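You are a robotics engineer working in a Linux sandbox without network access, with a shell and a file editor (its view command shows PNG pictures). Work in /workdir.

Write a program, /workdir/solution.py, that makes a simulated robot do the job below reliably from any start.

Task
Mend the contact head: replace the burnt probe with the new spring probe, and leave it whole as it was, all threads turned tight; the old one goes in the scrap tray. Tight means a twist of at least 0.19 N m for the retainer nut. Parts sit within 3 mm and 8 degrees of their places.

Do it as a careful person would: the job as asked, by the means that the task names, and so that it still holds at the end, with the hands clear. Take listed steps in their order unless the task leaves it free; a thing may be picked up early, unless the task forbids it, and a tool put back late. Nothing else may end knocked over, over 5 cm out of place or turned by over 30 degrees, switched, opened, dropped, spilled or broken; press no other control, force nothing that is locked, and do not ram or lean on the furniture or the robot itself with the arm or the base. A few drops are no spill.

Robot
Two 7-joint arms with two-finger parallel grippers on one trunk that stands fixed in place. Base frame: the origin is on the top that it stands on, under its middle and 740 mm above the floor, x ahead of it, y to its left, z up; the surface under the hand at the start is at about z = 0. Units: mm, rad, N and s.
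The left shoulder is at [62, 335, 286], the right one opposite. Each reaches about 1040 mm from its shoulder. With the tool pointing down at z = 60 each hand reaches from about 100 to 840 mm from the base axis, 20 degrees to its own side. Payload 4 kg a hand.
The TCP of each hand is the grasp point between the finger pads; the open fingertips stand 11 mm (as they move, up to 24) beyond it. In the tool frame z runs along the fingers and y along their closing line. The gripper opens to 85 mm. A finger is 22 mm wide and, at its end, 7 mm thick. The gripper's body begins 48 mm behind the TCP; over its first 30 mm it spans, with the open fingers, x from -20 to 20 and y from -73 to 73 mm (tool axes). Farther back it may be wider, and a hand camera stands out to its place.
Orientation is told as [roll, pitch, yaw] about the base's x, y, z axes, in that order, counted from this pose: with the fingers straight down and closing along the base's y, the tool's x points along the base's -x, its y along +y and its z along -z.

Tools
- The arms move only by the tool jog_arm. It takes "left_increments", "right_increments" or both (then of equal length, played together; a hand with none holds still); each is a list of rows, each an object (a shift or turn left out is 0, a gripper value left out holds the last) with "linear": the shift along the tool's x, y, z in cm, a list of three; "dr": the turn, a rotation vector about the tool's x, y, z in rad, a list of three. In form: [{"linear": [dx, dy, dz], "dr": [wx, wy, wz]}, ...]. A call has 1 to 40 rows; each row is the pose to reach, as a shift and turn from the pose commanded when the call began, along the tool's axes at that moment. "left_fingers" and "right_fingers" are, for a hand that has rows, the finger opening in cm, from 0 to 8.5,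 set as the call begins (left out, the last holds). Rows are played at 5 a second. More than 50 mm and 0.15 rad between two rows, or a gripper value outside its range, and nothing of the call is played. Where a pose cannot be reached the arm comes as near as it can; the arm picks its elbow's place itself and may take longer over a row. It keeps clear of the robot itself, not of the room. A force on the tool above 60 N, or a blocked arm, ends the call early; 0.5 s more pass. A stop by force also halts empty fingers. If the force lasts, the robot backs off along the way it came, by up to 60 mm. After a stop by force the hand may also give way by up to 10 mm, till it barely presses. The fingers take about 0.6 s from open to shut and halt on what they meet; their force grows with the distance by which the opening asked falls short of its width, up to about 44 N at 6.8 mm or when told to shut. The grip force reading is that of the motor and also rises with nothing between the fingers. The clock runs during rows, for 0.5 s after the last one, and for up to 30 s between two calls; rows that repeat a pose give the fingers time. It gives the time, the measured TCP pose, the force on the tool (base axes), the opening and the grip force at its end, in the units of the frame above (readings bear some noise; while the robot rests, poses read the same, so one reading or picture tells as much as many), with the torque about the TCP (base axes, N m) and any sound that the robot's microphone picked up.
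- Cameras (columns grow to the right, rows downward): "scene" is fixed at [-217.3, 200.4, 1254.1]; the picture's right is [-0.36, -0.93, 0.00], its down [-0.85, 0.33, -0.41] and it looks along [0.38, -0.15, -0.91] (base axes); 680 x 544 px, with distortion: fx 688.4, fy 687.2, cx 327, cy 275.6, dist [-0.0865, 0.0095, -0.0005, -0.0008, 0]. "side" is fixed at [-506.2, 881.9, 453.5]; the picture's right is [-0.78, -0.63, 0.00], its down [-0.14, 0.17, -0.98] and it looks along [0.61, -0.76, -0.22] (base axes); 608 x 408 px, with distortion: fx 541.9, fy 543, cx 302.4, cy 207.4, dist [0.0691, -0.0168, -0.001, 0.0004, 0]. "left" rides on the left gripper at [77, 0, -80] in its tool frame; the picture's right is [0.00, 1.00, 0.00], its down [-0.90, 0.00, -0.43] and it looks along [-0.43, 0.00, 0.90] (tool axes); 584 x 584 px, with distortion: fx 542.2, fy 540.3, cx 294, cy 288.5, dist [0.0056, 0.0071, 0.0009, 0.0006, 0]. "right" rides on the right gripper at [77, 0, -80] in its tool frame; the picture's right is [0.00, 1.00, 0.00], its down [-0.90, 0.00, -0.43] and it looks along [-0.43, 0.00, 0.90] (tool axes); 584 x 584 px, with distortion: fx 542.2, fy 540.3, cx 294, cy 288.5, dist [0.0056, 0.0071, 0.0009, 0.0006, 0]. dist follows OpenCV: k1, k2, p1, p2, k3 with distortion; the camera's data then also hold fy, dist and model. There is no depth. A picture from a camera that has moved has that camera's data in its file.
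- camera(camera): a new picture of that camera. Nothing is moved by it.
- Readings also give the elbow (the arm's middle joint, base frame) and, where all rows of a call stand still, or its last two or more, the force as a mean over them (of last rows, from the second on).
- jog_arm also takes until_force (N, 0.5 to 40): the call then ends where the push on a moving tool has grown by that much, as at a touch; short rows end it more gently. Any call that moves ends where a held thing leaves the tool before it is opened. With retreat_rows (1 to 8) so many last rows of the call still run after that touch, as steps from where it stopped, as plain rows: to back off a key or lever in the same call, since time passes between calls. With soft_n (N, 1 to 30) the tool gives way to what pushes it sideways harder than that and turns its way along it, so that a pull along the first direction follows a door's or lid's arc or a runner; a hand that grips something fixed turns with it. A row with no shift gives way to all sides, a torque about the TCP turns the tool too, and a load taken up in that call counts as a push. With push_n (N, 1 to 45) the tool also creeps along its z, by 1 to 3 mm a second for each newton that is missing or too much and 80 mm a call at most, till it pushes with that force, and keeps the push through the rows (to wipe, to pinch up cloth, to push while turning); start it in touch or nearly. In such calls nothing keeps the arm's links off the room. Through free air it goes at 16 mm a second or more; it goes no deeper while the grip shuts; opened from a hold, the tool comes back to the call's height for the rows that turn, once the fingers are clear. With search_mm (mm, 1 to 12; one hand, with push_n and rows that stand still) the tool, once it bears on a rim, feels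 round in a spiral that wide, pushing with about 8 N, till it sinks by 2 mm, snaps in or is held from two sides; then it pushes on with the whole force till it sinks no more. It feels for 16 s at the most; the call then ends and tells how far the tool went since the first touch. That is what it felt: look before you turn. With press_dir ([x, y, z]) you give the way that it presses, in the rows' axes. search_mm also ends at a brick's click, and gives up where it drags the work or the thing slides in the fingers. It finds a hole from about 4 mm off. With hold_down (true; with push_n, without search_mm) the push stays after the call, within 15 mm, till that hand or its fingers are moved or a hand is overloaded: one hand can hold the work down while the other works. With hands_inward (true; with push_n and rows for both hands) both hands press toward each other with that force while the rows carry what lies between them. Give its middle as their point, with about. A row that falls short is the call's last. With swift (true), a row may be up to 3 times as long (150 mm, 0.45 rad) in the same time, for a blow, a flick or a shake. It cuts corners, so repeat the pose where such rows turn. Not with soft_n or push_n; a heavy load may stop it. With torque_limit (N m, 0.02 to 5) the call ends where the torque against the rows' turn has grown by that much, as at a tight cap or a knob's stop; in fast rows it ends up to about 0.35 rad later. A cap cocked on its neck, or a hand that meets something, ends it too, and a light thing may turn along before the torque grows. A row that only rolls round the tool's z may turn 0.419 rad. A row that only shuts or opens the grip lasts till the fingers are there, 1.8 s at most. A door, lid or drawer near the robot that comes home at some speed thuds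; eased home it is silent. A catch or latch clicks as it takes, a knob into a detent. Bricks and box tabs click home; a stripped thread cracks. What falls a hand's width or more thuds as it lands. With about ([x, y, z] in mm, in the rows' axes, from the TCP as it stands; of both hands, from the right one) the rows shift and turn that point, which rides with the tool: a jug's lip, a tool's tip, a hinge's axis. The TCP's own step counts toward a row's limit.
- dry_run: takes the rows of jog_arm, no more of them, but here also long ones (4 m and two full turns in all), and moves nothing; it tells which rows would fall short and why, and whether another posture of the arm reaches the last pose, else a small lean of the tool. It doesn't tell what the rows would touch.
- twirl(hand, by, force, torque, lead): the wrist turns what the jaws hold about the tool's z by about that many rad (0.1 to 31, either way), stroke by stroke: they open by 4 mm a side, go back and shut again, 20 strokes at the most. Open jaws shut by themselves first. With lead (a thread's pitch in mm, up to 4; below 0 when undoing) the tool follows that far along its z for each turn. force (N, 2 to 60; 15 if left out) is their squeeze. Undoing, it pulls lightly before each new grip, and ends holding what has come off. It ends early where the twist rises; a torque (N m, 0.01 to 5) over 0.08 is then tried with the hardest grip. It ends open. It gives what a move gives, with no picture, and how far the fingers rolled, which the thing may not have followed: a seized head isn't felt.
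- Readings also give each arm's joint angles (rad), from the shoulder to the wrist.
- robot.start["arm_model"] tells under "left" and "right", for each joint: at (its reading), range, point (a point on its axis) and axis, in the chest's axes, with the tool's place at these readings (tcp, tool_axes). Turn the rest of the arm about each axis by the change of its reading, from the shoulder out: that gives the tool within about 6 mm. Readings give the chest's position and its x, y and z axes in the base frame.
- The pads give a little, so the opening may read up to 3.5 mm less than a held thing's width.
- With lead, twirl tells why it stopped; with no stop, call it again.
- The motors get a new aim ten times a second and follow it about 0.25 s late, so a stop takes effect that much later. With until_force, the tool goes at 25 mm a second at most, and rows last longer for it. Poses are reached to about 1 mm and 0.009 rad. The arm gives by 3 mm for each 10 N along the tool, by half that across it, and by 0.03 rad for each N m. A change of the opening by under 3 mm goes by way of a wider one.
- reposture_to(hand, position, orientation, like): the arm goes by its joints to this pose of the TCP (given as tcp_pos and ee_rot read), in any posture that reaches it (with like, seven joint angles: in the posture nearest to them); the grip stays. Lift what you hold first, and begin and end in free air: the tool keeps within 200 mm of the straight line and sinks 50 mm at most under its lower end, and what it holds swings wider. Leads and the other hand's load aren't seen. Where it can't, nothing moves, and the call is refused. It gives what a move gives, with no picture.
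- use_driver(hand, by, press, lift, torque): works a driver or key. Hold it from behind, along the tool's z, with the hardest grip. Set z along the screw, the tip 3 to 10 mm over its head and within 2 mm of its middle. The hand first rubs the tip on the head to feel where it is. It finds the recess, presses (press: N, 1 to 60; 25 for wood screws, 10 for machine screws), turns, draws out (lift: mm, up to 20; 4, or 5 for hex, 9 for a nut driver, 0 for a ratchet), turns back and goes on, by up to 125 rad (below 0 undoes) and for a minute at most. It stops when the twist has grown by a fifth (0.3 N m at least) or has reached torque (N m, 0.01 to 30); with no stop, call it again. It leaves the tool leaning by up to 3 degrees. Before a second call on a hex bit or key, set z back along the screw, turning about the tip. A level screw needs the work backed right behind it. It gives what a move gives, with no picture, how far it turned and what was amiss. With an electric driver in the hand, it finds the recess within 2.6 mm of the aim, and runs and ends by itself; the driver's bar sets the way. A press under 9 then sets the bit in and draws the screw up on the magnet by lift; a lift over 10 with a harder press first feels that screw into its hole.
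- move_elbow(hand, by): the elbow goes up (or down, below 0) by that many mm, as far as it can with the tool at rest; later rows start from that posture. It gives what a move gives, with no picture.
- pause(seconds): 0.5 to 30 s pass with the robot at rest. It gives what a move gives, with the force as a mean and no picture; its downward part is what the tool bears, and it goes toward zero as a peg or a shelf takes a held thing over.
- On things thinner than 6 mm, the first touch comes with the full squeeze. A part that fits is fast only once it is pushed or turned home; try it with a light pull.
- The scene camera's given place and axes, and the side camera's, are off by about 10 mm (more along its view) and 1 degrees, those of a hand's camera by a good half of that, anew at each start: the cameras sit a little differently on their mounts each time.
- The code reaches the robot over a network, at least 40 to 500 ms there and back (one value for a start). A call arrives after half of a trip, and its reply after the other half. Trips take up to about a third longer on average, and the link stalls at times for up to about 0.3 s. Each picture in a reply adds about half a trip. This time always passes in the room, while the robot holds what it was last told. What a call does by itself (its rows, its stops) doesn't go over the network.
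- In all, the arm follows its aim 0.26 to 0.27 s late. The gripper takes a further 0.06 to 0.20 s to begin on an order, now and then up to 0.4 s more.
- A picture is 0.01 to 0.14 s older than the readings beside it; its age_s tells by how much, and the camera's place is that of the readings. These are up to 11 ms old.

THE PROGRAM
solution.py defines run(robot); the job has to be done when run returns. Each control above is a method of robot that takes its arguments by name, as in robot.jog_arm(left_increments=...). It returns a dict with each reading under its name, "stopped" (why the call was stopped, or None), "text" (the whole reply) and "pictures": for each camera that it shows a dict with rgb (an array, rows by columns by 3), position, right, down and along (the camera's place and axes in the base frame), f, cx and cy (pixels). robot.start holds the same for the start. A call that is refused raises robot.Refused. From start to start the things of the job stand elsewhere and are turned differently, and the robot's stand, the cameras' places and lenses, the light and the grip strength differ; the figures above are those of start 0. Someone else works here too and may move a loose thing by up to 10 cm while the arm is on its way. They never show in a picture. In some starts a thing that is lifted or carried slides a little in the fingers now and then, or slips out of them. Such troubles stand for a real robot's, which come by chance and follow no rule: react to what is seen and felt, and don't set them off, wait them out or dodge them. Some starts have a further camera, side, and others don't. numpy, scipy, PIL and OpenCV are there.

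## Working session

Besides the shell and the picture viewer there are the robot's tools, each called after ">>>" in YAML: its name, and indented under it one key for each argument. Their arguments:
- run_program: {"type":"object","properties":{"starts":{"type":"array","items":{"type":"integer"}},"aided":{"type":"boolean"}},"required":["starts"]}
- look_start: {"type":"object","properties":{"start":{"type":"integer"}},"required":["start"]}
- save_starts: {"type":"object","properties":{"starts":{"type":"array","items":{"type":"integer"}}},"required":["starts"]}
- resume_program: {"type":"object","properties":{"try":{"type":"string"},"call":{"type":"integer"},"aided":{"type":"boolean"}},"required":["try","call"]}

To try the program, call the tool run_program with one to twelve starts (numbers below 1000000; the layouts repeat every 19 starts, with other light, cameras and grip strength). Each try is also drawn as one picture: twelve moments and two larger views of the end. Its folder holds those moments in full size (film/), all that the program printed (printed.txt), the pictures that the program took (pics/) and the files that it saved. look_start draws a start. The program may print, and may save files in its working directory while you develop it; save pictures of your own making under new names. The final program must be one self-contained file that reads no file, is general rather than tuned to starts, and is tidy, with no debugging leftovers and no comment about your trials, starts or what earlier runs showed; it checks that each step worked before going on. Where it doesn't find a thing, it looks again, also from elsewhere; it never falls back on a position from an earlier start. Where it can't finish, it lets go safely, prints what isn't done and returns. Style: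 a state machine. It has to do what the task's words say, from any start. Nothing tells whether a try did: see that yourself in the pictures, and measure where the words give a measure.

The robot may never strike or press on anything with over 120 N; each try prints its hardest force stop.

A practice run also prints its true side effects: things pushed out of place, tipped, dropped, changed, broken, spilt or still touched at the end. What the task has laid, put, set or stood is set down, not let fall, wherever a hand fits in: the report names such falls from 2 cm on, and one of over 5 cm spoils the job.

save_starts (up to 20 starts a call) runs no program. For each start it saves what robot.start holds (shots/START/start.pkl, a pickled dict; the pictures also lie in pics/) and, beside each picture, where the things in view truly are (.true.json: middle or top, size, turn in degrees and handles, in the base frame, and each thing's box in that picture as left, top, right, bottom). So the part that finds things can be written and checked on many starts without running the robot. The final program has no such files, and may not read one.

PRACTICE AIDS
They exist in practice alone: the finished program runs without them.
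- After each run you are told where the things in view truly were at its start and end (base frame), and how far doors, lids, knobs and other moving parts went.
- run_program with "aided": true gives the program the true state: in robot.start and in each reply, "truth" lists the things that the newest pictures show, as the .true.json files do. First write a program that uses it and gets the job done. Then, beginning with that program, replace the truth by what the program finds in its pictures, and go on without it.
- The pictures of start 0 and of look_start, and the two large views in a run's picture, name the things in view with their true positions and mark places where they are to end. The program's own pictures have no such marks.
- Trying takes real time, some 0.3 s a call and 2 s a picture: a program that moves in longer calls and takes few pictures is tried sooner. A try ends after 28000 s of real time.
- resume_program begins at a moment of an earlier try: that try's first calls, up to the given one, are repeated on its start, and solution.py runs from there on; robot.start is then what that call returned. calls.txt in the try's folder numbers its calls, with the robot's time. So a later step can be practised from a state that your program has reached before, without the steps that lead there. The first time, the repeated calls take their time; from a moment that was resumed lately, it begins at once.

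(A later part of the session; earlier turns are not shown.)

View /workdir/v/scenes0.png

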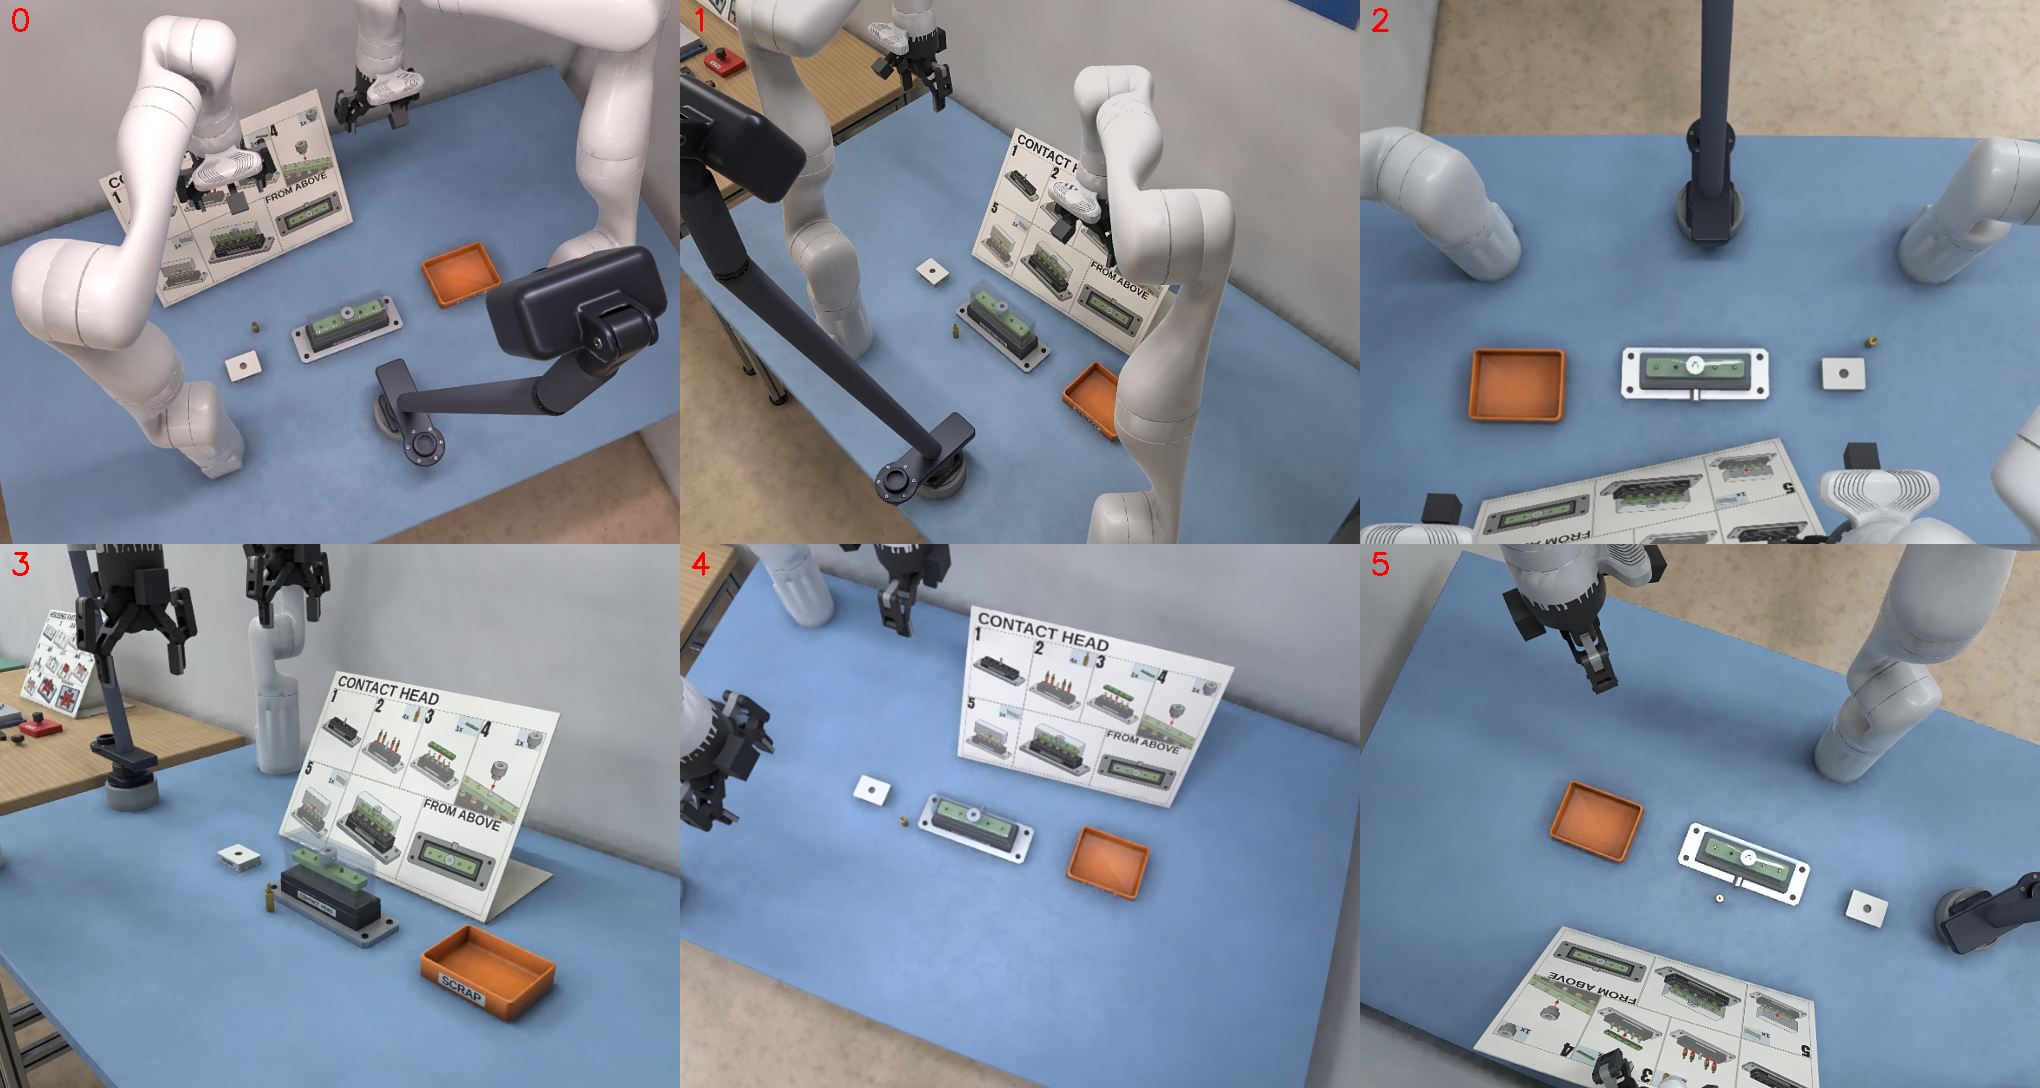

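View /workdir/v/scenes1.png

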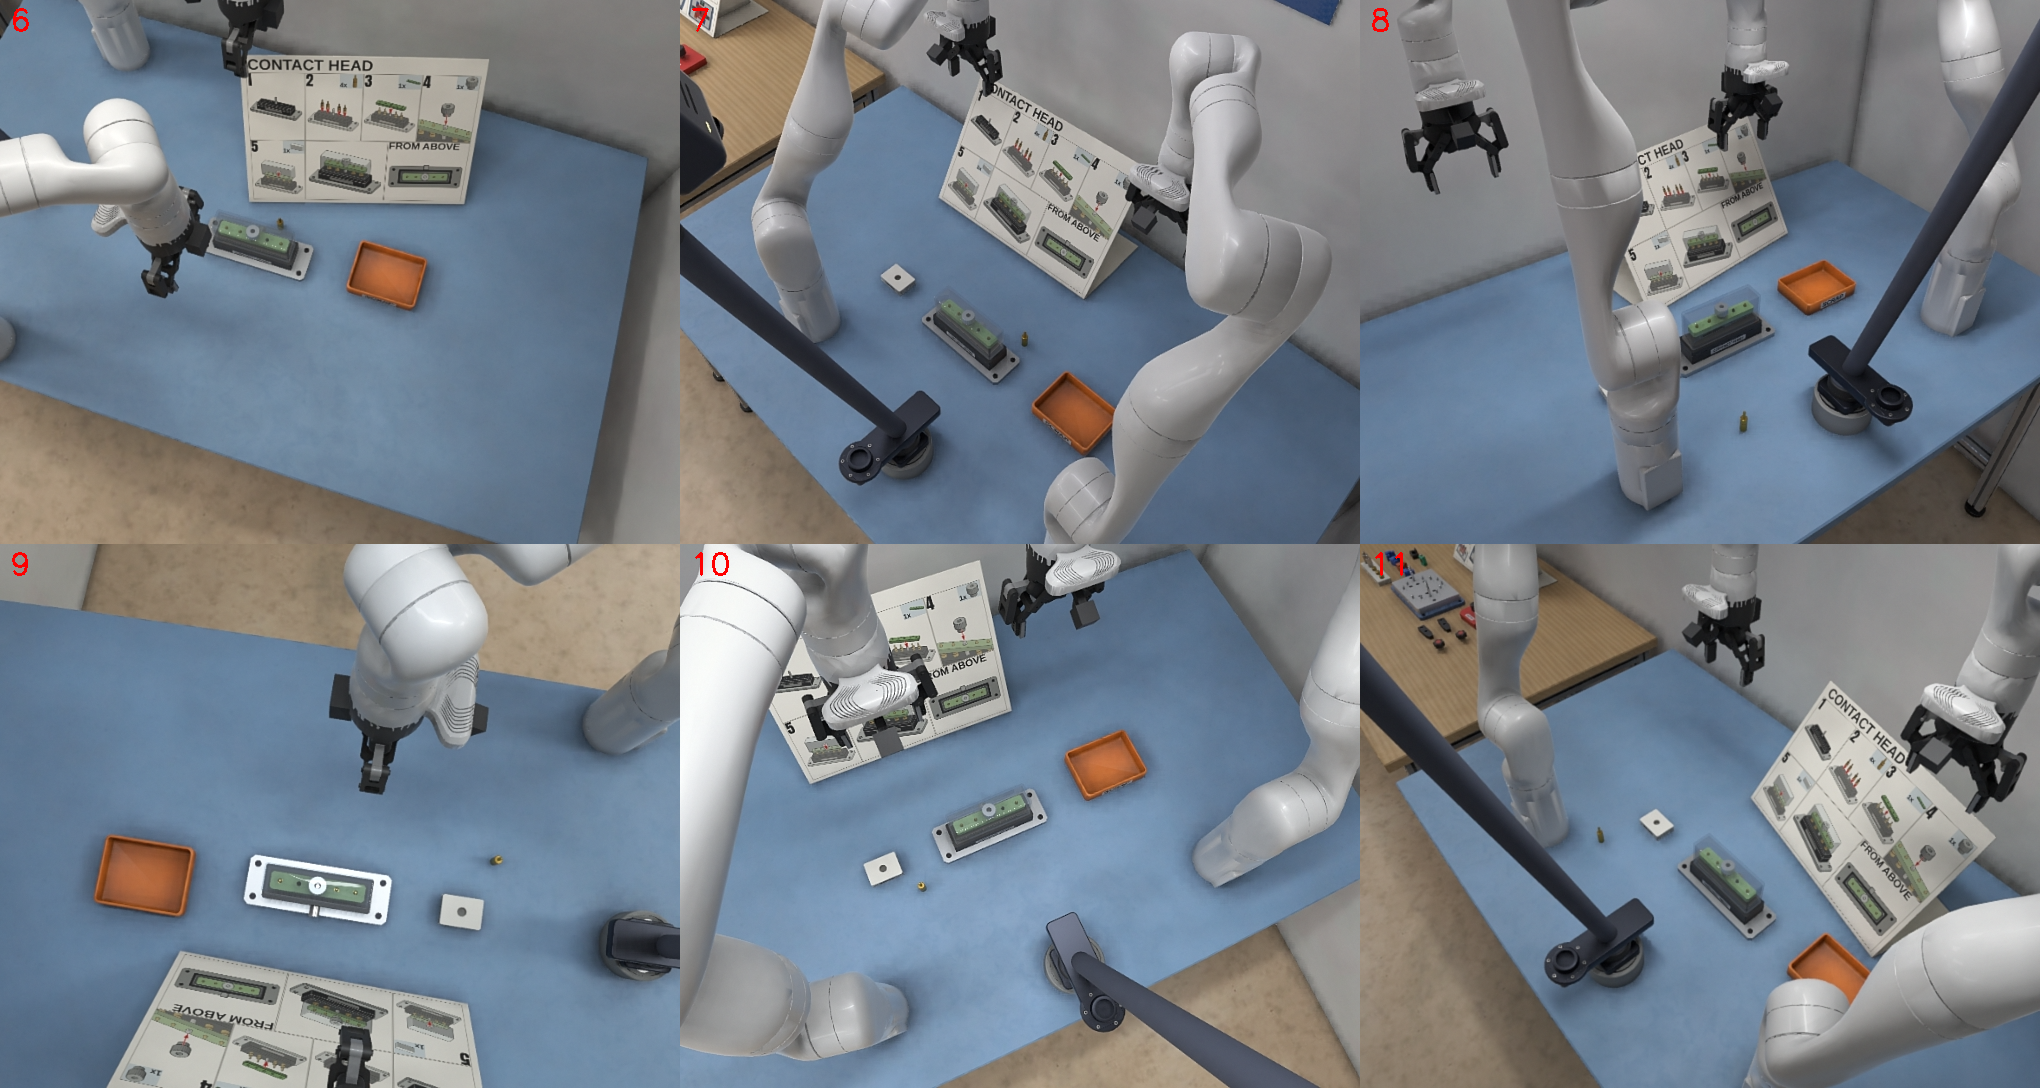

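View /workdir/v/scenes2.png

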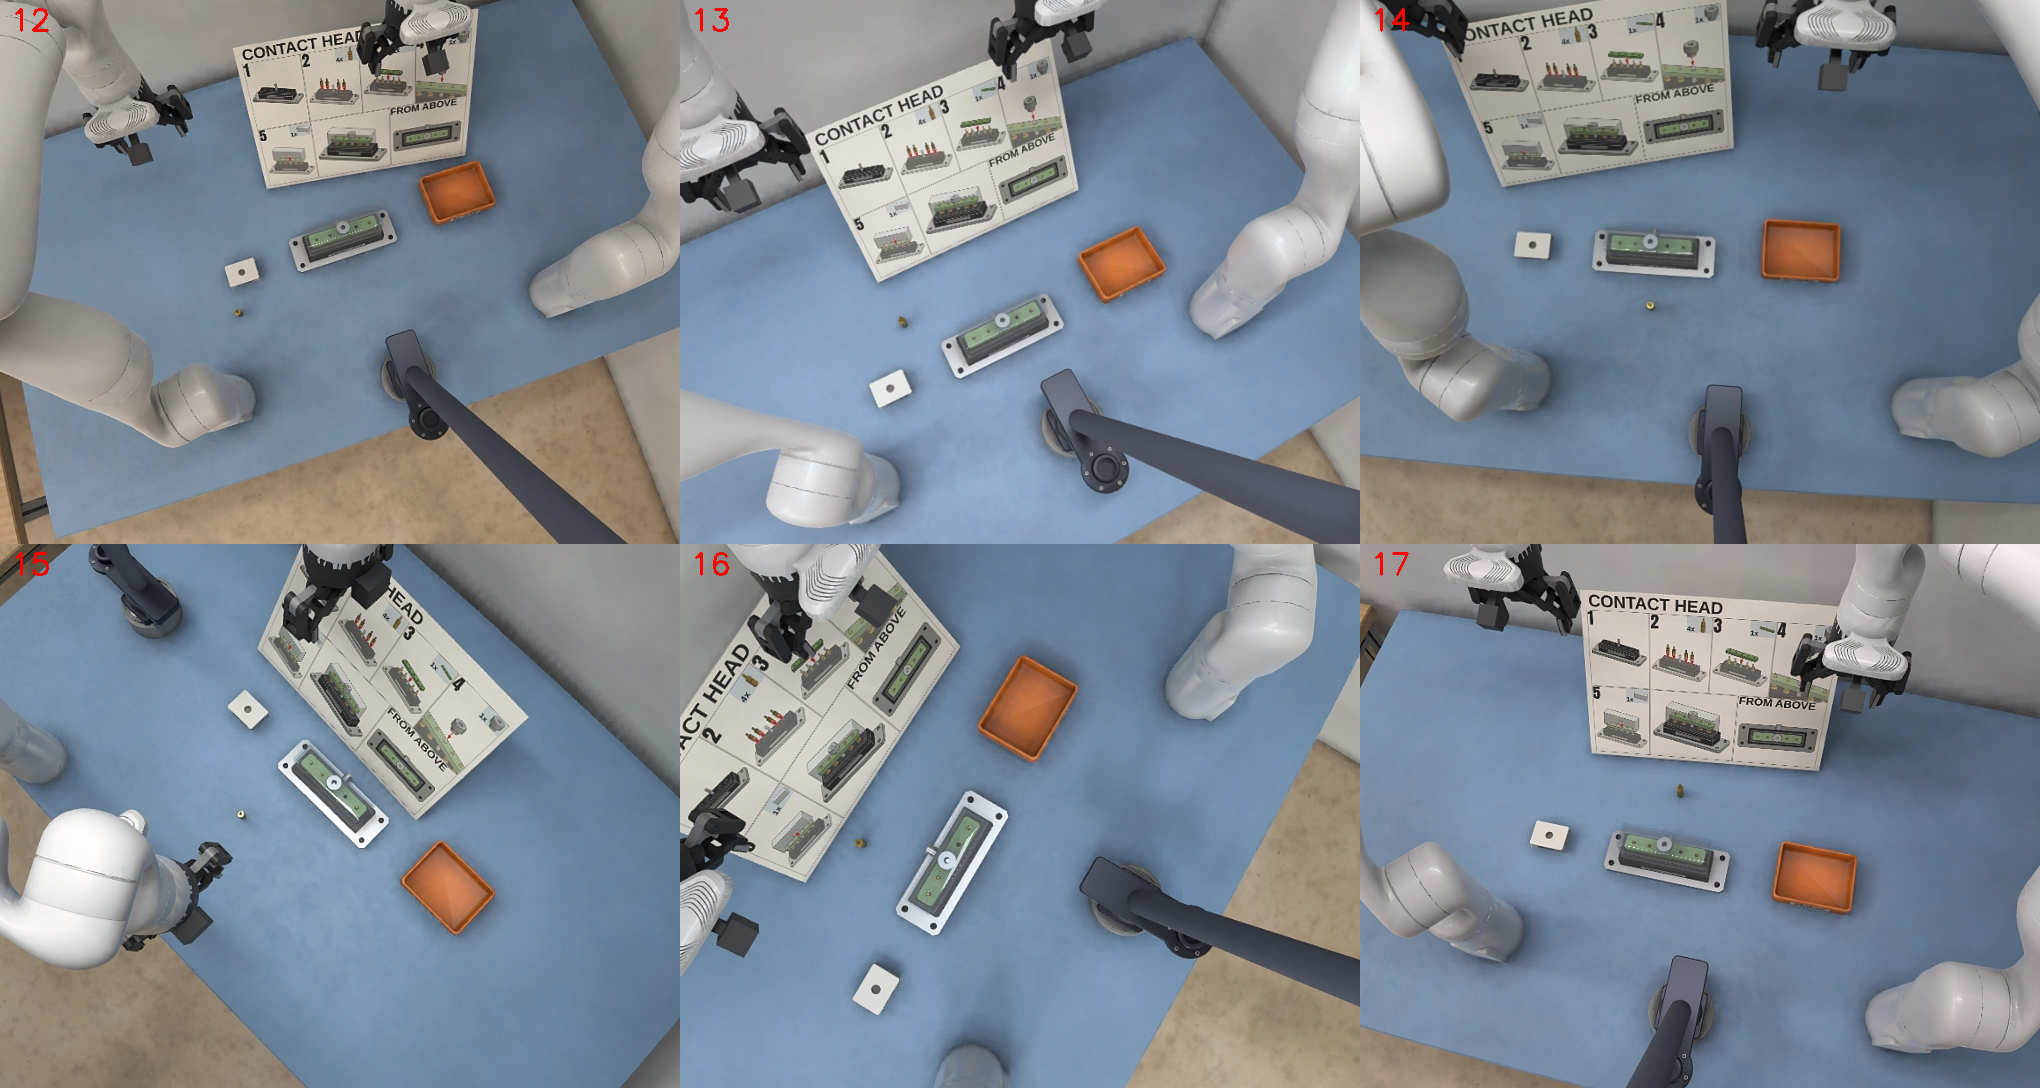

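```bash
mkdir -p /workdir/dev && cd /workdir/dev && cat > xlib.py <<'EOF'
import numpy as np, cv2, pickle, json, time
from scipy.spatial.transform import Rotation as Rot
R0 = np.diag([-1.0, 1.0, -1.0])
def rz(a): return Rot.from_euler('z', a).as_matrix()
def down(yaw): return rz(yaw) @ R0
class X:
    def __init__(s, robot):
        s.r = robot; s.last = robot.start; s.n = 0; s.log=[]
    def pose(s, h):
        return np.array(s.last[h+'_tcp_pos'], float), Rot.from_euler('xyz', s.last[h+'_ee_rot']).as_matrix() @ R0
    def call(s, name, quiet=False, **kw):
        t=time.time()
        r = getattr(s.r, name)(**kw)
        if 'left_tcp_pos' in r: s.last = r
        if not quiet:
            print('---', name, {k: v for k, v in kw.items() if 'increments' not in k}, 'pics', list(r.get('pictures', {})), 'real %.1f' % (time.time()-t))
            print(r['text'])
        return r
    def brief(s,h,tag=''):
        r=s.last
        print(tag,h,'t',r['time'],'p',r[h+'_tcp_pos'],'rot',r[h+'_ee_rot'],'F',r[h+'_force'],'M',r[h+'_moment'],'w',r[h+'_width'],'g',r[h+'_grasp_force'],'q',r[h+'_joint angles'],'stop',r['stopped'])
    def rows(s, h, p, R, step=40, rstep=0.12, hold=0):
        p0, Rc = s.pose(h)
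        d = Rc.T @ (np.array(p, float) - p0); w = Rot.from_matrix(Rc.T @ R).as_rotvec()
        n = int(max(1, np.ceil(np.linalg.norm(d)/step), np.ceil(np.linalg.norm(w)/rstep)))
        rows = [{'linear': (d*k/n/10).tolist(), 'dr': (w*k/n).tolist()} for k in range(1, n+1)]
        return rows + [rows[-1]]*hold
    def move(s, h, p, R=None, fingers=None, step=40, rstep=0.12, hold=0, quiet=True, **kw):
        if R is None: R = s.pose(h)[1]
        a = {h+'_increments': s.rows(h, p, R, step, rstep, hold)}
        if fingers is not None: a[h+'_fingers'] = fingers/10
        r = s.call('jog_arm', quiet=quiet, **a, **kw)
        if quiet: s.brief(h,'move->%s'%np.round(p,1))
        return r
    def grip(s,h,w,n=1,quiet=True):
        r=s.call('jog_arm',quiet=quiet,**{h+'_increments':[{'linear':[0,0,0]}]*n,h+'_fingers':w/10})
        if quiet: s.brief(h,'grip %s'%w)
        return r
    def pic(s, cam, tag=''):
        r = s.r.camera(camera=cam)
        p = dict(r['pictures'][cam]); p['truth'] = r.get('truth'); p['tag']=tag; p['cam']=cam
        p['read'] = {k: v for k, v in r.items() if k not in ('pictures','truth')}
        p['last'] = {k: v for k, v in s.last.items() if k not in ('pictures','truth')}
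        pickle.dump(p, open('x%03d_%s.pkl' % (s.n, tag), 'wb')); s.n += 1
        return p
def thing(truth, name):
    t = truth['things'] if isinstance(truth, dict) else truth
    return [x for x in t if x['name'] == name and 'centre' in x]
def lookat(target, yaw, tilt, dist):
    """tool pose so that the camera looks at target from dist; tilt about tool y"""
    R = down(yaw) @ Rot.from_euler('y', tilt).as_matrix()
    along = R @ np.array([-0.43, 0, 0.9027])
    c = np.array(target, float) - along*dist
    return c - R @ np.array([77., 0, -80]), R
EOF
cat > e1.py <<'EOF'
def run(robot):
    x = X(robot)
    print(robot.start['truth'])
    h='right'
    c = np.array([470,-10,60.])
    x.move('left',[350,400,400],quiet=False)
    r=x.call('camera',camera='left')
    print(r.keys())
    x.move(h,[470,-10,250],down(0),quiet=False)
    x.pic(h,'a')
    for i,(yaw,tilt,d) in enumerate([(0,0,220),(0,0.44,200),(np.pi/2,0,220),(np.pi/2,-0.5,200),(np.pi/2,-0.9,220),(np.pi/2,0,170),(np.pi/4,0,200),(-np.pi/4,0,200),(-np.pi/2,0,220)]):
        p,R=lookat(c,yaw,tilt,d)
        print(yaw,tilt,d,p)
        if p[2]<125: p=p+ (125-p[2])*np.array([0,0,1])
        x.move(h,p,R)
        x.pic(h,'v%d'%i)
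    r=x.call('dry_run',right_increments=x.rows(h,[820,10,60],down(0)))
    print(r)
EOF
cat xlib.py e1.py > ../solution.py
```

```text
(no output)
```

>>> run_program:
  starts: [9]
  aided: true

```text
start 9: the program ran to its end; ended at 30 s after 23 calls; force stops 0; side effects: none; picture: runs/002_start9/film.png
truly, at the start (base frame, mm): spring probe middle [418.0, -10.0, 55.0], turned 0.0 degrees; spring probe middle [444.0, -10.0, 55.0], turned 0.0 degrees; spring probe middle [219.0, -92.0, 23.0], turned 57.0 degrees; spring probe middle [522.0, -10.0, 55.0], turned 0.0 degrees; probe retainer middle [470.0, -10.0, 67.0], turned 0.0 degrees; retainer nut middle [470.0, -10.0, 83.0], turned 0.0 degrees; probe guard middle [470.0, -10.0, 71.0], turned 0.0 degrees; burnt probe middle [496.0, -10.0, 55.0], turned 0.0 degrees; scrap tray top [720.0, 10.0, 4.0], turned 0.0 degrees; leaflet middle [445.0, 209.0, 133.0], turned -1.0 degrees; spares block middle [260.0, -10.0, 8.0], turned 0.0 degrees; scrap tray middle [720.0, 10.0, 15.0], turned 0.0 degrees
truly, at the end (base frame, mm): spring probe middle [418.0, -10.0, 55.0], turned 0.0 degrees; spring probe middle [444.0, -10.0, 55.0], turned 0.0 degrees; spring probe middle [219.0, -92.0, 23.0], turned 57.0 degrees; spring probe middle [522.0, -10.0, 55.0], turned 0.0 degrees; probe retainer middle [470.0, -10.0, 67.0], turned 0.0 degrees; retainer nut middle [470.0, -10.0, 83.0], turned 0.0 degrees; probe guard middle [470.0, -10.0, 71.0], turned 0.0 degrees; burnt probe middle [496.0, -10.0, 55.0], turned 0.0 degrees; scrap tray top [720.0, 10.0, 4.0], turned 0.0 degrees; leaflet middle [445.0, 209.0, 133.0], turned -1.0 degrees; spares block middle [260.0, -10.0, 8.0], turned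 0.0 degrees; scrap tray middle [720.0, 10.0, 15.0], turned 0.0 degrees
-1.5707963267948966 0 220 [470.      7.6   178.594]
move->[470.    7.6 178.6] right t 28.7 p [470.8, 8.8, 179.4] rot [-0.003, -0.002, -1.573] F [-0.4, 0.0, 1.1] M [-0.03, -0.02, -0.02] w 85.3 g 0.0 q [0.108, 1.052, -1.384, 1.354, 1.023, 1.52, 0.171] stop None
--- dry_run {} pics [] real 1.0
right hand would fall short: row 10, 11, 12, 13, 14 (row 10: joint 4 at its end (1 is at the shoulder); short by 18.0 mm and 0.07 rad; no clear posture reaches the last pose from here)
{'stopped': None, 'text': 'right hand would fall short: row 10, 11, 12, 13, 14 (row 10: joint 4 at its end (1 is at the shoulder); short by 18.0 mm and 0.07 rad; no clear posture reaches the last pose from here)', 'right hand would fall short': 'row 10, 11, 12, 13, 14 (row 10: joint 4 at its end (1 is at the shoulder); short by 18.0 mm and 0.07 rad; no clear posture reaches the last pose from here)', 'truth': [{'name': 'spring probe', 'centre': [418.0, -10.0, 55.0], 'size': [12.0, 12.0, 46.0], 'yaw': 0.0, 'tilt': 0, 'foot_top_z': [32.0, 78.0]}, {'name': 'spring probe', 'centre': [444.0, -10.0, 55.0], 'size': [12.0, 12.0, 46.0], 'yaw': 0.0, 'tilt': 0, 'foot_top_z': [32.0, 78.0]}, {'name': 'spring probe', 'centre': [219.0, -92.0, 23.0], 'size': [12.0, 12.0, 46.0], 'yaw': 57.0, 'tilt': 0, 'foot_top_z': [0.0, 46.0]}, {'name': 'spring probe', 'centre': [522.0, -10.0, 55.0], 'size': [12.0, 12.0, 46.0], 'yaw': 0.0, 'tilt': 0, 'foot_top_z': [32.0, 78.0]}, {'name': 'probe retainer', 'centre': [470.0, -10.0, 67.0], 'size': [130.0, 24.0, 10.0], 'yaw': 0.0, 'tilt': 0, 'foot_top_z': [62.0, 72.0]}, {'name': 'retainer nut', 'centre': [470.0, -10.0, 83.0], 'size': [25.0, 25.0, 23.0], 'yaw': 0.0, 'tilt': 0, 'foot_top_z': [72.0, 95.0]}, {'name': 'probe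 guard', 'centre': [470.0, -10.0, 71.0], 'size': [146.0, 40.0, 62.0], 'yaw': 0.0, 'tilt': 0, 'foot_top_z': [40.0, 102.0]}, {'name': 'burnt probe', 'centre': [496.0, -10.0, 55.0], 'size': [12.0, 12.0, 46.0], 'yaw': 0.0, 'tilt': 0, 'foot_top_z': [32.0, 78.0]}, {'name': 'scrap tray', 'top': [720.0, 10.0, 4.0], 'size': [114.0, 84.0], 'yaw': 0.0}, {'name': 'leaflet', 'centre': [445.0, 209.0, 133.0], 'size': [420.0, 193.0, 265.0], 'yaw': -1.0, 'tilt': 0, 'foot_top_z': [0.0, 265.0]}, {'name': 'spares block', 'centre': [260.0, -10.0, 8.0], 'size': [60.0, 44.0, 16.0], 'yaw': 0.0, 'tilt': 0, 'foot_top_z': [0.0, 16.0]}, {'name': 'scrap tray', 'centre': [720.0, 10.0, 15.0], 'size': [130.0, 100.0, 30.0], 'yaw': 0.0, 'tilt': 0, 'foot_top_z': [0.0, 30.0]}], 'pictures': {}}
```

```bash
cd /workdir/runs/002_start9; ls -R . | head -80; cat printed.txt | cut -c1-400; cat calls.txt | cut -c1-200
```

```text
.:
calls.txt
film
film.png
pics
printed.txt
solution.py
x000_a.pkl
x001_v0.pkl
x002_v1.pkl
x003_v2.pkl
x004_v3.pkl
x005_v4.pkl
x006_v5.pkl
x007_v6.pkl
x008_v7.pkl
x009_v8.pkl

./film:
00_0s.png
01_0s.png
02_7s.png
03_7s.png
04_15s.png
05_15s.png
06_22s.png
07_22s.png
08_29s.png
09_29s.png
10_30s.png
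11_30s.png

./pics:
000_left.json
000_left.png
000_right.json
000_right.png
000_scene.json
000_scene.png
000_side.json
000_side.png
002_left.json
002_left.png
005_right.json
005_right.png
007_right.json
007_right.png
009_right.json
009_right.png
012_right.json
012_right.png
014_right.json
014_right.png
016_right.json
016_right.png
018_right.json
018_right.png
021_right.json
021_right.png
023_right.json
023_right.png
026_right.json
026_right.png
[{'name': 'spring probe', 'centre': [418.0, -10.0, 55.0], 'size': [12.0, 12.0, 46.0], 'yaw': 0.0, 'tilt': 0, 'foot_top_z': [32.0, 78.0]}, {'name': 'spring probe', 'centre': [444.0, -10.0, 55.0], 'size': [12.0, 12.0, 46.0], 'yaw': 0.0, 'tilt': 0, 'foot_top_z': [32.0, 78.0]}, {'name': 'spring probe', 'centre': [219.0, -92.0, 23.0], 'size': [12.0, 12.0, 46.0], 'yaw': 57.0, 'tilt': 0, 'foot_top_z': [0
--- jog_arm {} pics [] real 3.1
time: 4.2
left_tcp_pos: [363.9, 338.0, 392.9]
left_ee_rot: [0.026, -0.003, -0.012]
left_force: [0.0, -0.1, -0.7]
left_moment: [-0.04, 0.01, -0.01]
left_width: 85.4
left_grasp_force: 0.0
left_joint angles: [-1.487, 0.12, -1.611, 1.585, 0.147, 1.562, 3.03]
left_elbow: [52.6, 374.7, 703.8]
right_tcp_pos: [427.5, -169.9, 283.5]
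right_ee_rot: [0.0, 0.0, -0.002]
right_force: [0.4, -0.8, -0.6]
right_moment: [-0.01, 0.0, -0.05]
right_width: 85.3
right_grasp_force: 0.1
right_joint angles: [-0.18, 0.346, -0.803, 1.63, 0.258, 1.276, 2.471]
right_elbow: [194.1, -361.3, 685.1]
left joints allow a turn about the tool's z of: [1.047, -6.283]
the left upper arm leant on something, up to 64 N
chest position: [0.1, 0.0, 285.9]
chest axes: [[1.0, 0.0, 0.0], [0.0, 1.0, 0.0], [0.0, 0.0, 1.0]]
hardest press of base, trunk or arm so far: 63 N
stops so far: 1
stopped in row 6 (left hand): the arm was blocked (upper arm on something outside); the commanded pose is now the measured one
--- camera {'camera': 'left'} pics ['left'] real 1.9
taken
dict_keys(['stopped', 'text', 'taken', 'truth', 'pictures'])
--- jog_arm {} pics [] real 1.4
time: 6.6
left_tcp_pos: [363.9, 338.0, 393.0]
left_ee_rot: [0.026, -0.003, -0.012]
left_force: [-0.2, -0.1, 0.3]
left_moment: [0.0, 0.04, -0.02]
left_width: 85.4
left_grasp_force: 0.1
left_joint angles: [-1.489, 0.12, -1.611, 1.585, 0.147, 1.562, 3.03]
left_elbow: [52.6, 374.7, 703.8]
right_tcp_pos: [469.8, -9.0, 249.1]
right_ee_rot: [-0.002, 0.0, -0.002]
right_force: [-0.5, 0.5, 1.1]
right_moment: [0.02, -0.02, -0.01]
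right_width: 85.3
right_grasp_force: 0.0
right_joint angles: [0.278, 0.651, -0.721, 1.285, 0.422, 1.358, 2.159]
right_elbow: [302.8, -267.6, 618.5]
right joints allow a turn about the tool's z of: [6.283, -1.222]
chest position: [0.1, 0.0, 285.9]
chest axes: [[1.0, 0.0001, 0.0], [-0.0001, 1.0, 0.0], [0.0, 0.0, 1.0]]
hardest press of base, trunk or arm so far: 63 N
stops so far: 1
0 0 220 [452.4   -10.    178.594]
move->[452.4 -10.  178.6] right t 8.2 p [452.1, -9.7, 177.9] rot [-0.002, 0.0, 0.0] F [0.0, 0.3, -0.4] M [-0.03, -0.01, 0.01] w 85.3 g 0.1 q [0.283, 0.688, -0.696, 1.471, 0.463, 1.15, 2.084] stop None
0 0.44 200 [504.68118885 -10.         154.79718741]
move->[504.7 -10.  154.8] right t 10.3 p [504.4, -10.6, 156.5] rot [0.007, 0.438, 0.007] F [-0.1, -0.2, 1.0] M [-0.05, -0.05, 0.02] w 85.3 g 0.1 q [0.281, 1.089, -0.71, 0.805, 0.318, 1.719, 2.372] stop None
1.5707963267948966 0 220 [470.    -27.6   178.594]
move->[470.  -27.6 178.6] right t 14.5 p [468.8, -27.0, 177.8] rot [0.009, 0.01, 1.508] F [-0.4, 0.2, 0.0] M [0.01, -0.02, 0.02] w 85.3 g 0.1 q [0.105, 1.457, -2.032, 1.44, 1.497, 2.051, 3.06] stop None
1.5707963267948966 -0.5 200 [470.         -66.09968671 143.91732093]
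move->[470.  -66.1 143.9] right t 16.4 p [469.9, -44.8, 163.4] rot [0.019, -0.187, 1.522] F [-0.2, -0.1, 0.1] M [0.03, -0.01, -0.03] w 85.3 g 0.0 q [0.0, 1.625, -2.236, 1.627, 1.59, 2.049, 3.063] stop None
1.5707963267948966 -0.9 220 [ 470.         -113.83820696  119.93265897]
move->[ 470.  -113.8  125. ] right t 17.8 p [469.9, -50.1, 161.9] rot [0.017, -0.227, 1.52] F [0.2, 0.4, 0.2] M [0.02, 0.02, -0.02] w 85.3 g 0.0 q [-0.023, 1.655, -2.271, 1.665, 1.602, 2.049, 3.063] stop None
1.5707963267948966 0 170 [470.     -6.1   133.459]
move->[470.   -6.1 133.5] right t 19.2 p [469.3, -42.9, 156.8] rot [0.019, -0.18, 1.52] F [0.1, 0.5, -0.2] M [-0.01, 0.0, 0.0] w 85.3 g 0.0 q [0.01, 1.641, -2.238, 1.632, 1.609, 2.058, 3.058] stop None
0.7853981633974483 0 200 [463.63603897 -16.36396103 160.54      ]
move->[463.6 -16.4 160.5] right t 21.9 p [462.8, -16.5, 159.9] rot [-0.005, -0.002, 0.791] F [0.9, 0.1, 1.5] M [-0.03, -0.01, 0.03] w 85.3 g 0.1 q [0.042, 1.267, -1.695, 1.478, 1.283, 1.719, 2.374] stop None
-0.7853981633974483 0 200 [463.63603897  -3.63603897 160.54      ]
move->[463.6  -3.6 160.5] right t 26.0 p [463.9, -4.5, 160.2] rot [0.0, 0.004, -0.785] F [0.2, -0.8, 0.1] M [0.06, -0.01, -0.01] w 85.3 g 0.0 q [0.059, 1.138, -1.496, 1.44, 1.129, 1.557, 0.876] stop None
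-1.5707963267948966 0 220 [470.      7.6   178.594]
move->[470.    7.6 178.6] right t 28.7 p [470.8, 8.8, 179.4] rot [-0.003, -0.002, -1.573] F [-0.4, 0.0, 1.1] M [-0.03, -0.02, -0.02] w 85.3 g 0.0 q [0.108, 1.052, -1.384, 1.354, 1.023, 1.52, 0.171] stop None
--- dry_run {} pics [] real 1.0
right hand would fall short: row 10, 11, 12, 13, 14 (row 10: joint 4 at its end (1 is at the shoulder); short by 18.0 mm and 0.07 rad; no clear posture reaches the last pose from here)
{'stopped': None, 'text': 'right hand would fall short: row 10, 11, 12, 13, 14 (row 10: joint 4 at its end (1 is at the shoulder); short by 18.0 mm and 0.07 rad; no clear posture reaches the last pose from here)', 'right hand would fall short': 'row 10, 11, 12, 13, 14 (row 10: joint 4 at its end (1 is at the shoulder); short by 18.0 mm and 0.07 rad; no clear posture reaches the last pose from here
1 4.2 s jog_arm
2 4.5 s camera
3 6.6 s jog_arm
4 6.9 s camera
5 8.2 s jog_arm
6 8.5 s camera
7 10.3 s jog_arm
8 10.6 s camera
9 14.5 s jog_arm
10 14.8 s camera
11 16.4 s jog_arm
12 16.7 s camera
13 17.8 s jog_arm
14 18.1 s camera
15 19.2 s jog_arm
16 19.5 s camera
17 21.9 s jog_arm
18 22.2 s camera
19 26.0 s jog_arm
20 26.3 s camera
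21 28.7 s jog_arm
22 29.0 s camera
23 29.5 s dry_run
```

View /workdir/runs/002_start9/film.png

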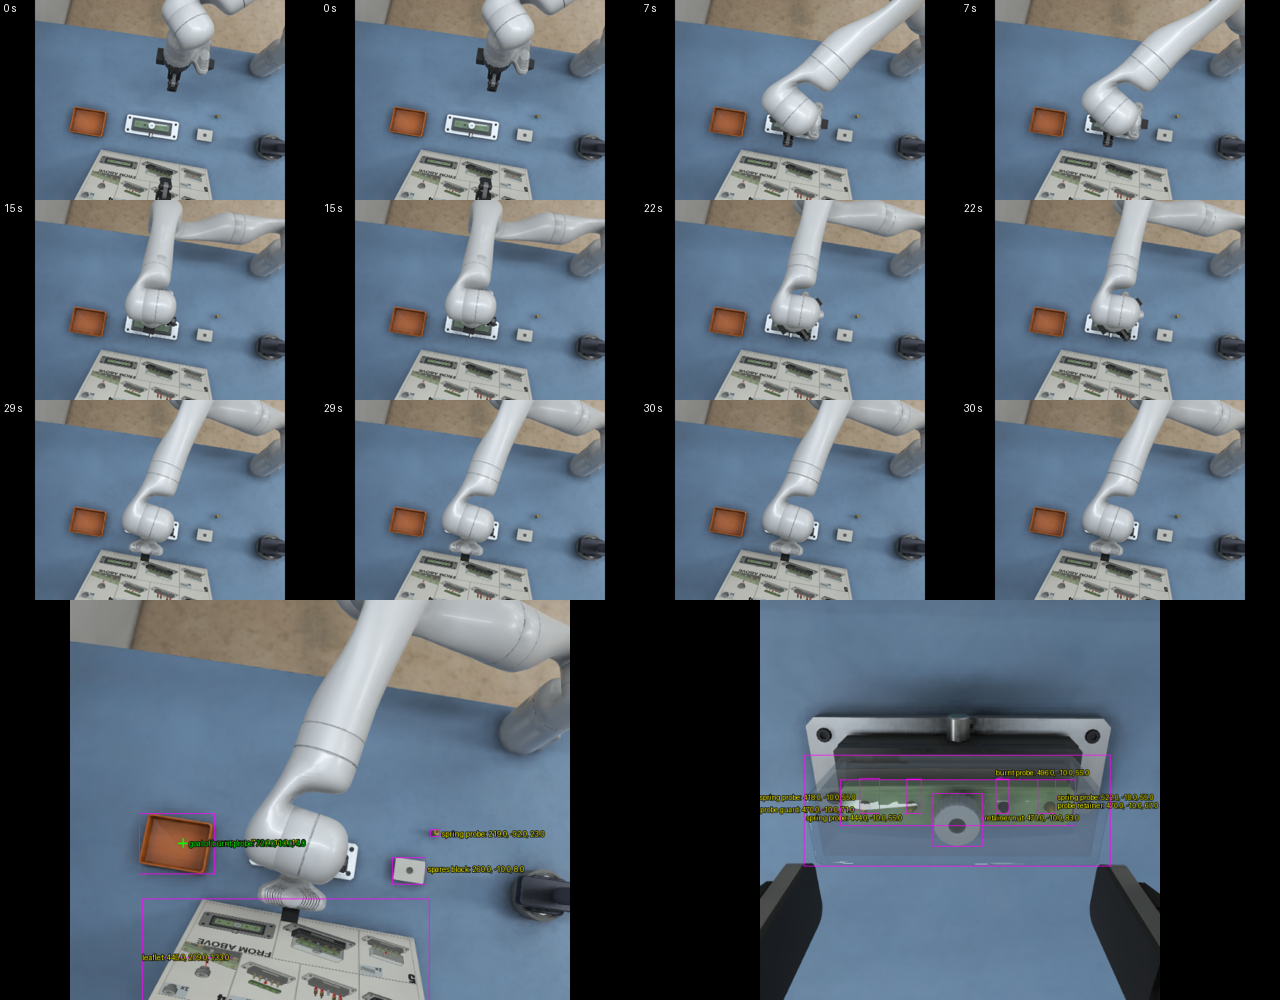

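```bash
cd /workdir; cat > dev/mont.py <<'EOF'
import sys, pickle, cv2, numpy as np, os
def load(f):
    if f.endswith('.pkl'): return pickle.load(open(f,'rb'))['rgb'][:,:,::-1].copy()
    return cv2.imread(f)
def mont(files,out,cols=3,scale=1.0,crop=None):
    ims=[]
    for f in files:
        im=load(f) if isinstance(f,str) else f
        if crop: im=im[crop[1]:crop[3],crop[0]:crop[2]]
        im=cv2.resize(im,None,fx=scale,fy=scale,interpolation=cv2.INTER_CUBIC if scale>1 else cv2.INTER_AREA)
        if isinstance(f,str): cv2.putText(im,'/'.join(f.split('/')[-3:]).replace('runs/','').replace('pics/',''),(5,15),0,0.45,(0,0,255),1)
        ims.append(im)
    H=max(i.shape[0] for i in ims); W=max(i.shape[1] for i in ims)
    cols=min(cols,len(ims))
    rows=(len(ims)+cols-1)//cols
    M=np.zeros((rows*H,cols*W,3),np.uint8)
    for k,im in enumerate(ims): M[k//cols*H:k//cols*H+im.shape[0],k%cols*W:k%cols*W+im.shape[1]]=im
    cv2.imwrite(out,M)
if __name__=='__main__':
    import argparse
    a=argparse.ArgumentParser(); a.add_argument('files',nargs='+'); a.add_argument('-o',default='/workdir/v/m.png'); a.add_argument('-c',type=int,default=3); a.add_argument('-s',type=float,default=1); a.add_argument('--crop',type=int,nargs=4)
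    a=a.parse_args(); mont(a.files,a.o,a.c,a.s,a.crop)
EOF
python3 dev/mont.py runs/002_start9/x00{0,1,2,3,4,7}*.pkl; python3 - <<'EOF'
import pickle,glob,numpy as np
from scipy.spatial.transform import Rotation as Rot
np.set_printoptions(precision=4,suppress=True)
R0=np.diag([-1.,1,-1])
for f in sorted(glob.glob('/workdir/runs/002_start9/x*.pkl')):
    p=pickle.load(open(f,'rb')); l=p['last']
    t=np.array(l['right_tcp_pos']); R=Rot.from_euler('xyz',l['right_ee_rot']).as_matrix()@R0
    C=np.array([p['right'],p['down'],p['along']]).T
    print(R.T@(p['position']-t), (R.T@C).T.ravel(), p['age_s'])
EOF
```

```text
[ 76.0978  -1.3146 -81.1975] [ 0.0026  1.     -0.0016 -0.9025  0.0016 -0.4306 -0.4306  0.0027  0.9025] 0.125
[ 76.      -1.2622 -81.0976] [ 0.001   1.     -0.0018 -0.9028  0.0002 -0.43   -0.43    0.0021  0.9028] 0.101
[ 75.2878  -1.197  -80.8055] [-0.002   1.      0.0012 -0.9044 -0.0013 -0.4268 -0.4268 -0.002   0.9044] 0.131
[ 77.7353  -1.3048 -80.7417] [ 0.0023  1.     -0.0005 -0.9041  0.0019 -0.4275 -0.4274  0.0014  0.904 ] 0.12
[ 77.6179  -0.8196 -80.8696] [ 0.0027  1.     -0.0005 -0.9034  0.0021 -0.4288 -0.4287  0.0017  0.9034] 0.129
[ 77.7009  -0.896  -80.8883] [ 0.0026  1.     -0.002  -0.9033  0.0014 -0.429  -0.429   0.0028  0.9033] 0.118
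[ 77.8652  -0.7902 -80.9776] [ 0.0024  1.      0.0007 -0.9026  0.0024 -0.4305 -0.4304  0.0005  0.9026] 0.127
[ 77.3478  -1.9485 -80.5461] [ 0.003   1.     -0.0008 -0.9025  0.0024 -0.4306 -0.4306  0.002   0.9026] 0.131
[ 75.7009   0.3129 -80.6978] [ 0.0024  1.      0.0025 -0.9022  0.0033 -0.431  -0.4311 -0.0011  0.9023] 0.116
[ 75.6429   0.6937 -79.7539] [ 0.0011  1.      0.0003 -0.9028  0.0011 -0.43   -0.4301  0.0002  0.9028] 0.1
```

View /workdir/v/m.png

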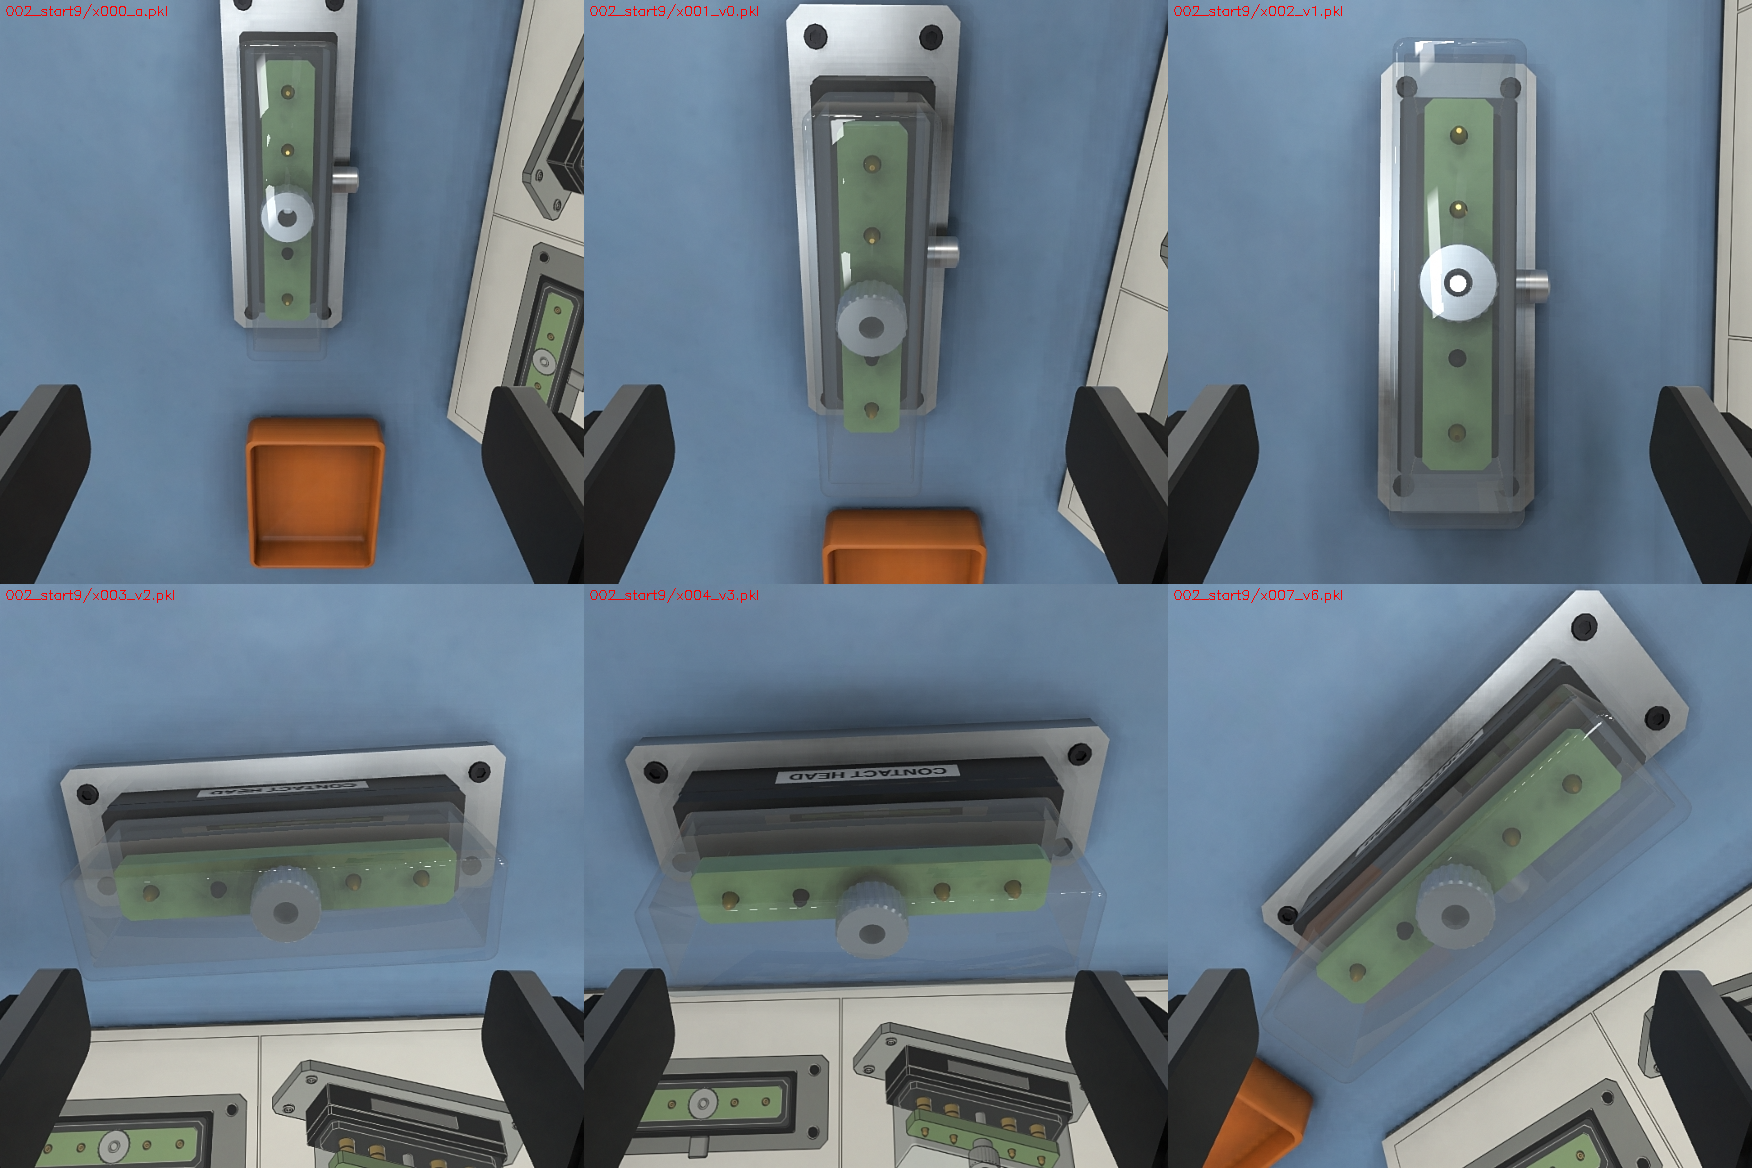

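```bash
cd /workdir/dev && cat > e2.py <<'EOF'
def tr(x, names=None):
    r=x.r.camera(camera='scene')
    for t in r['truth']:
        if 'centre' in t and t['name'] not in('leaflet','spares block','scrap tray'): print('    T',t['name'],t['centre'],t['yaw'],t['tilt'],t['foot_top_z'])
def run(robot):
    x = X(robot)
    h='right'
    c = np.array([470,-10,0.])
    # finger length at several openings
    for w in (85,40,25,12,0):
        x.move(h,[470,-170,40],down(0),fingers=w,hold=2)
        x.move(h,[470,-170,5],down(0),step=3,until_force=4)
        x.call('pause',quiet=True,seconds=0.5); x.brief(h,'touch w=%d'%w)
    x.move(h,[470,-170,160],down(0),fingers=60)
    x.move(h,c+[0,0,160],down(0))
    x.move(h,c+[0,0,100],down(0),step=15)
    x.move(h,c+[0,0,100],down(0))
    x.pic(h,'g0')
    x.grip(h,0,quiet=False)
    x.pic(h,'g1')
    x.move(h,c+[0,0,103],down(0),step=1)
    x.move(h,c+[0,0,110],down(0),step=1)
    x.move(h,c+[0,0,175],down(0),step=8)
    x.pic(h,'g2')
    tr(x)
    x.move(h,c+[100,-150,175],down(0),step=20)
    x.move(h,c+[100,-150,70],down(0),step=20)
    x.move(h,c+[100,-150,50],down(0),step=2,until_force=3,quiet=False)
    x.grip(h,60)
    x.move(h,c+[100,-150,160],down(0),step=20)
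    x.pic(h,'g3')
    tr(x)
    for i,(yaw,tilt,d) in enumerate([(0,0,200),(0,0.44,170),(-np.pi/2,0,200),(-np.pi,0,200)]):
        p,R=lookat(c+[0,0,60],yaw,tilt,d)
        x.move(h,p,R)
        x.pic(h,'n%d'%i)
    x.move(h,c+[0,0,150],down(-np.pi/2),fingers=45)
    x.move(h,c+[0,0,99],down(-np.pi/2),step=10)
    x.move(h,c+[0,0,99],down(-np.pi/2))
    x.pic(h,'n_at')
    r=x.call('twirl',hand=h,by=-31,force=25,lead=-1.5)
    x.pic(h,'n_tw')
    tr(x)
EOF
cat xlib.py e2.py > ../solution.py
```

```text
(no output)
```

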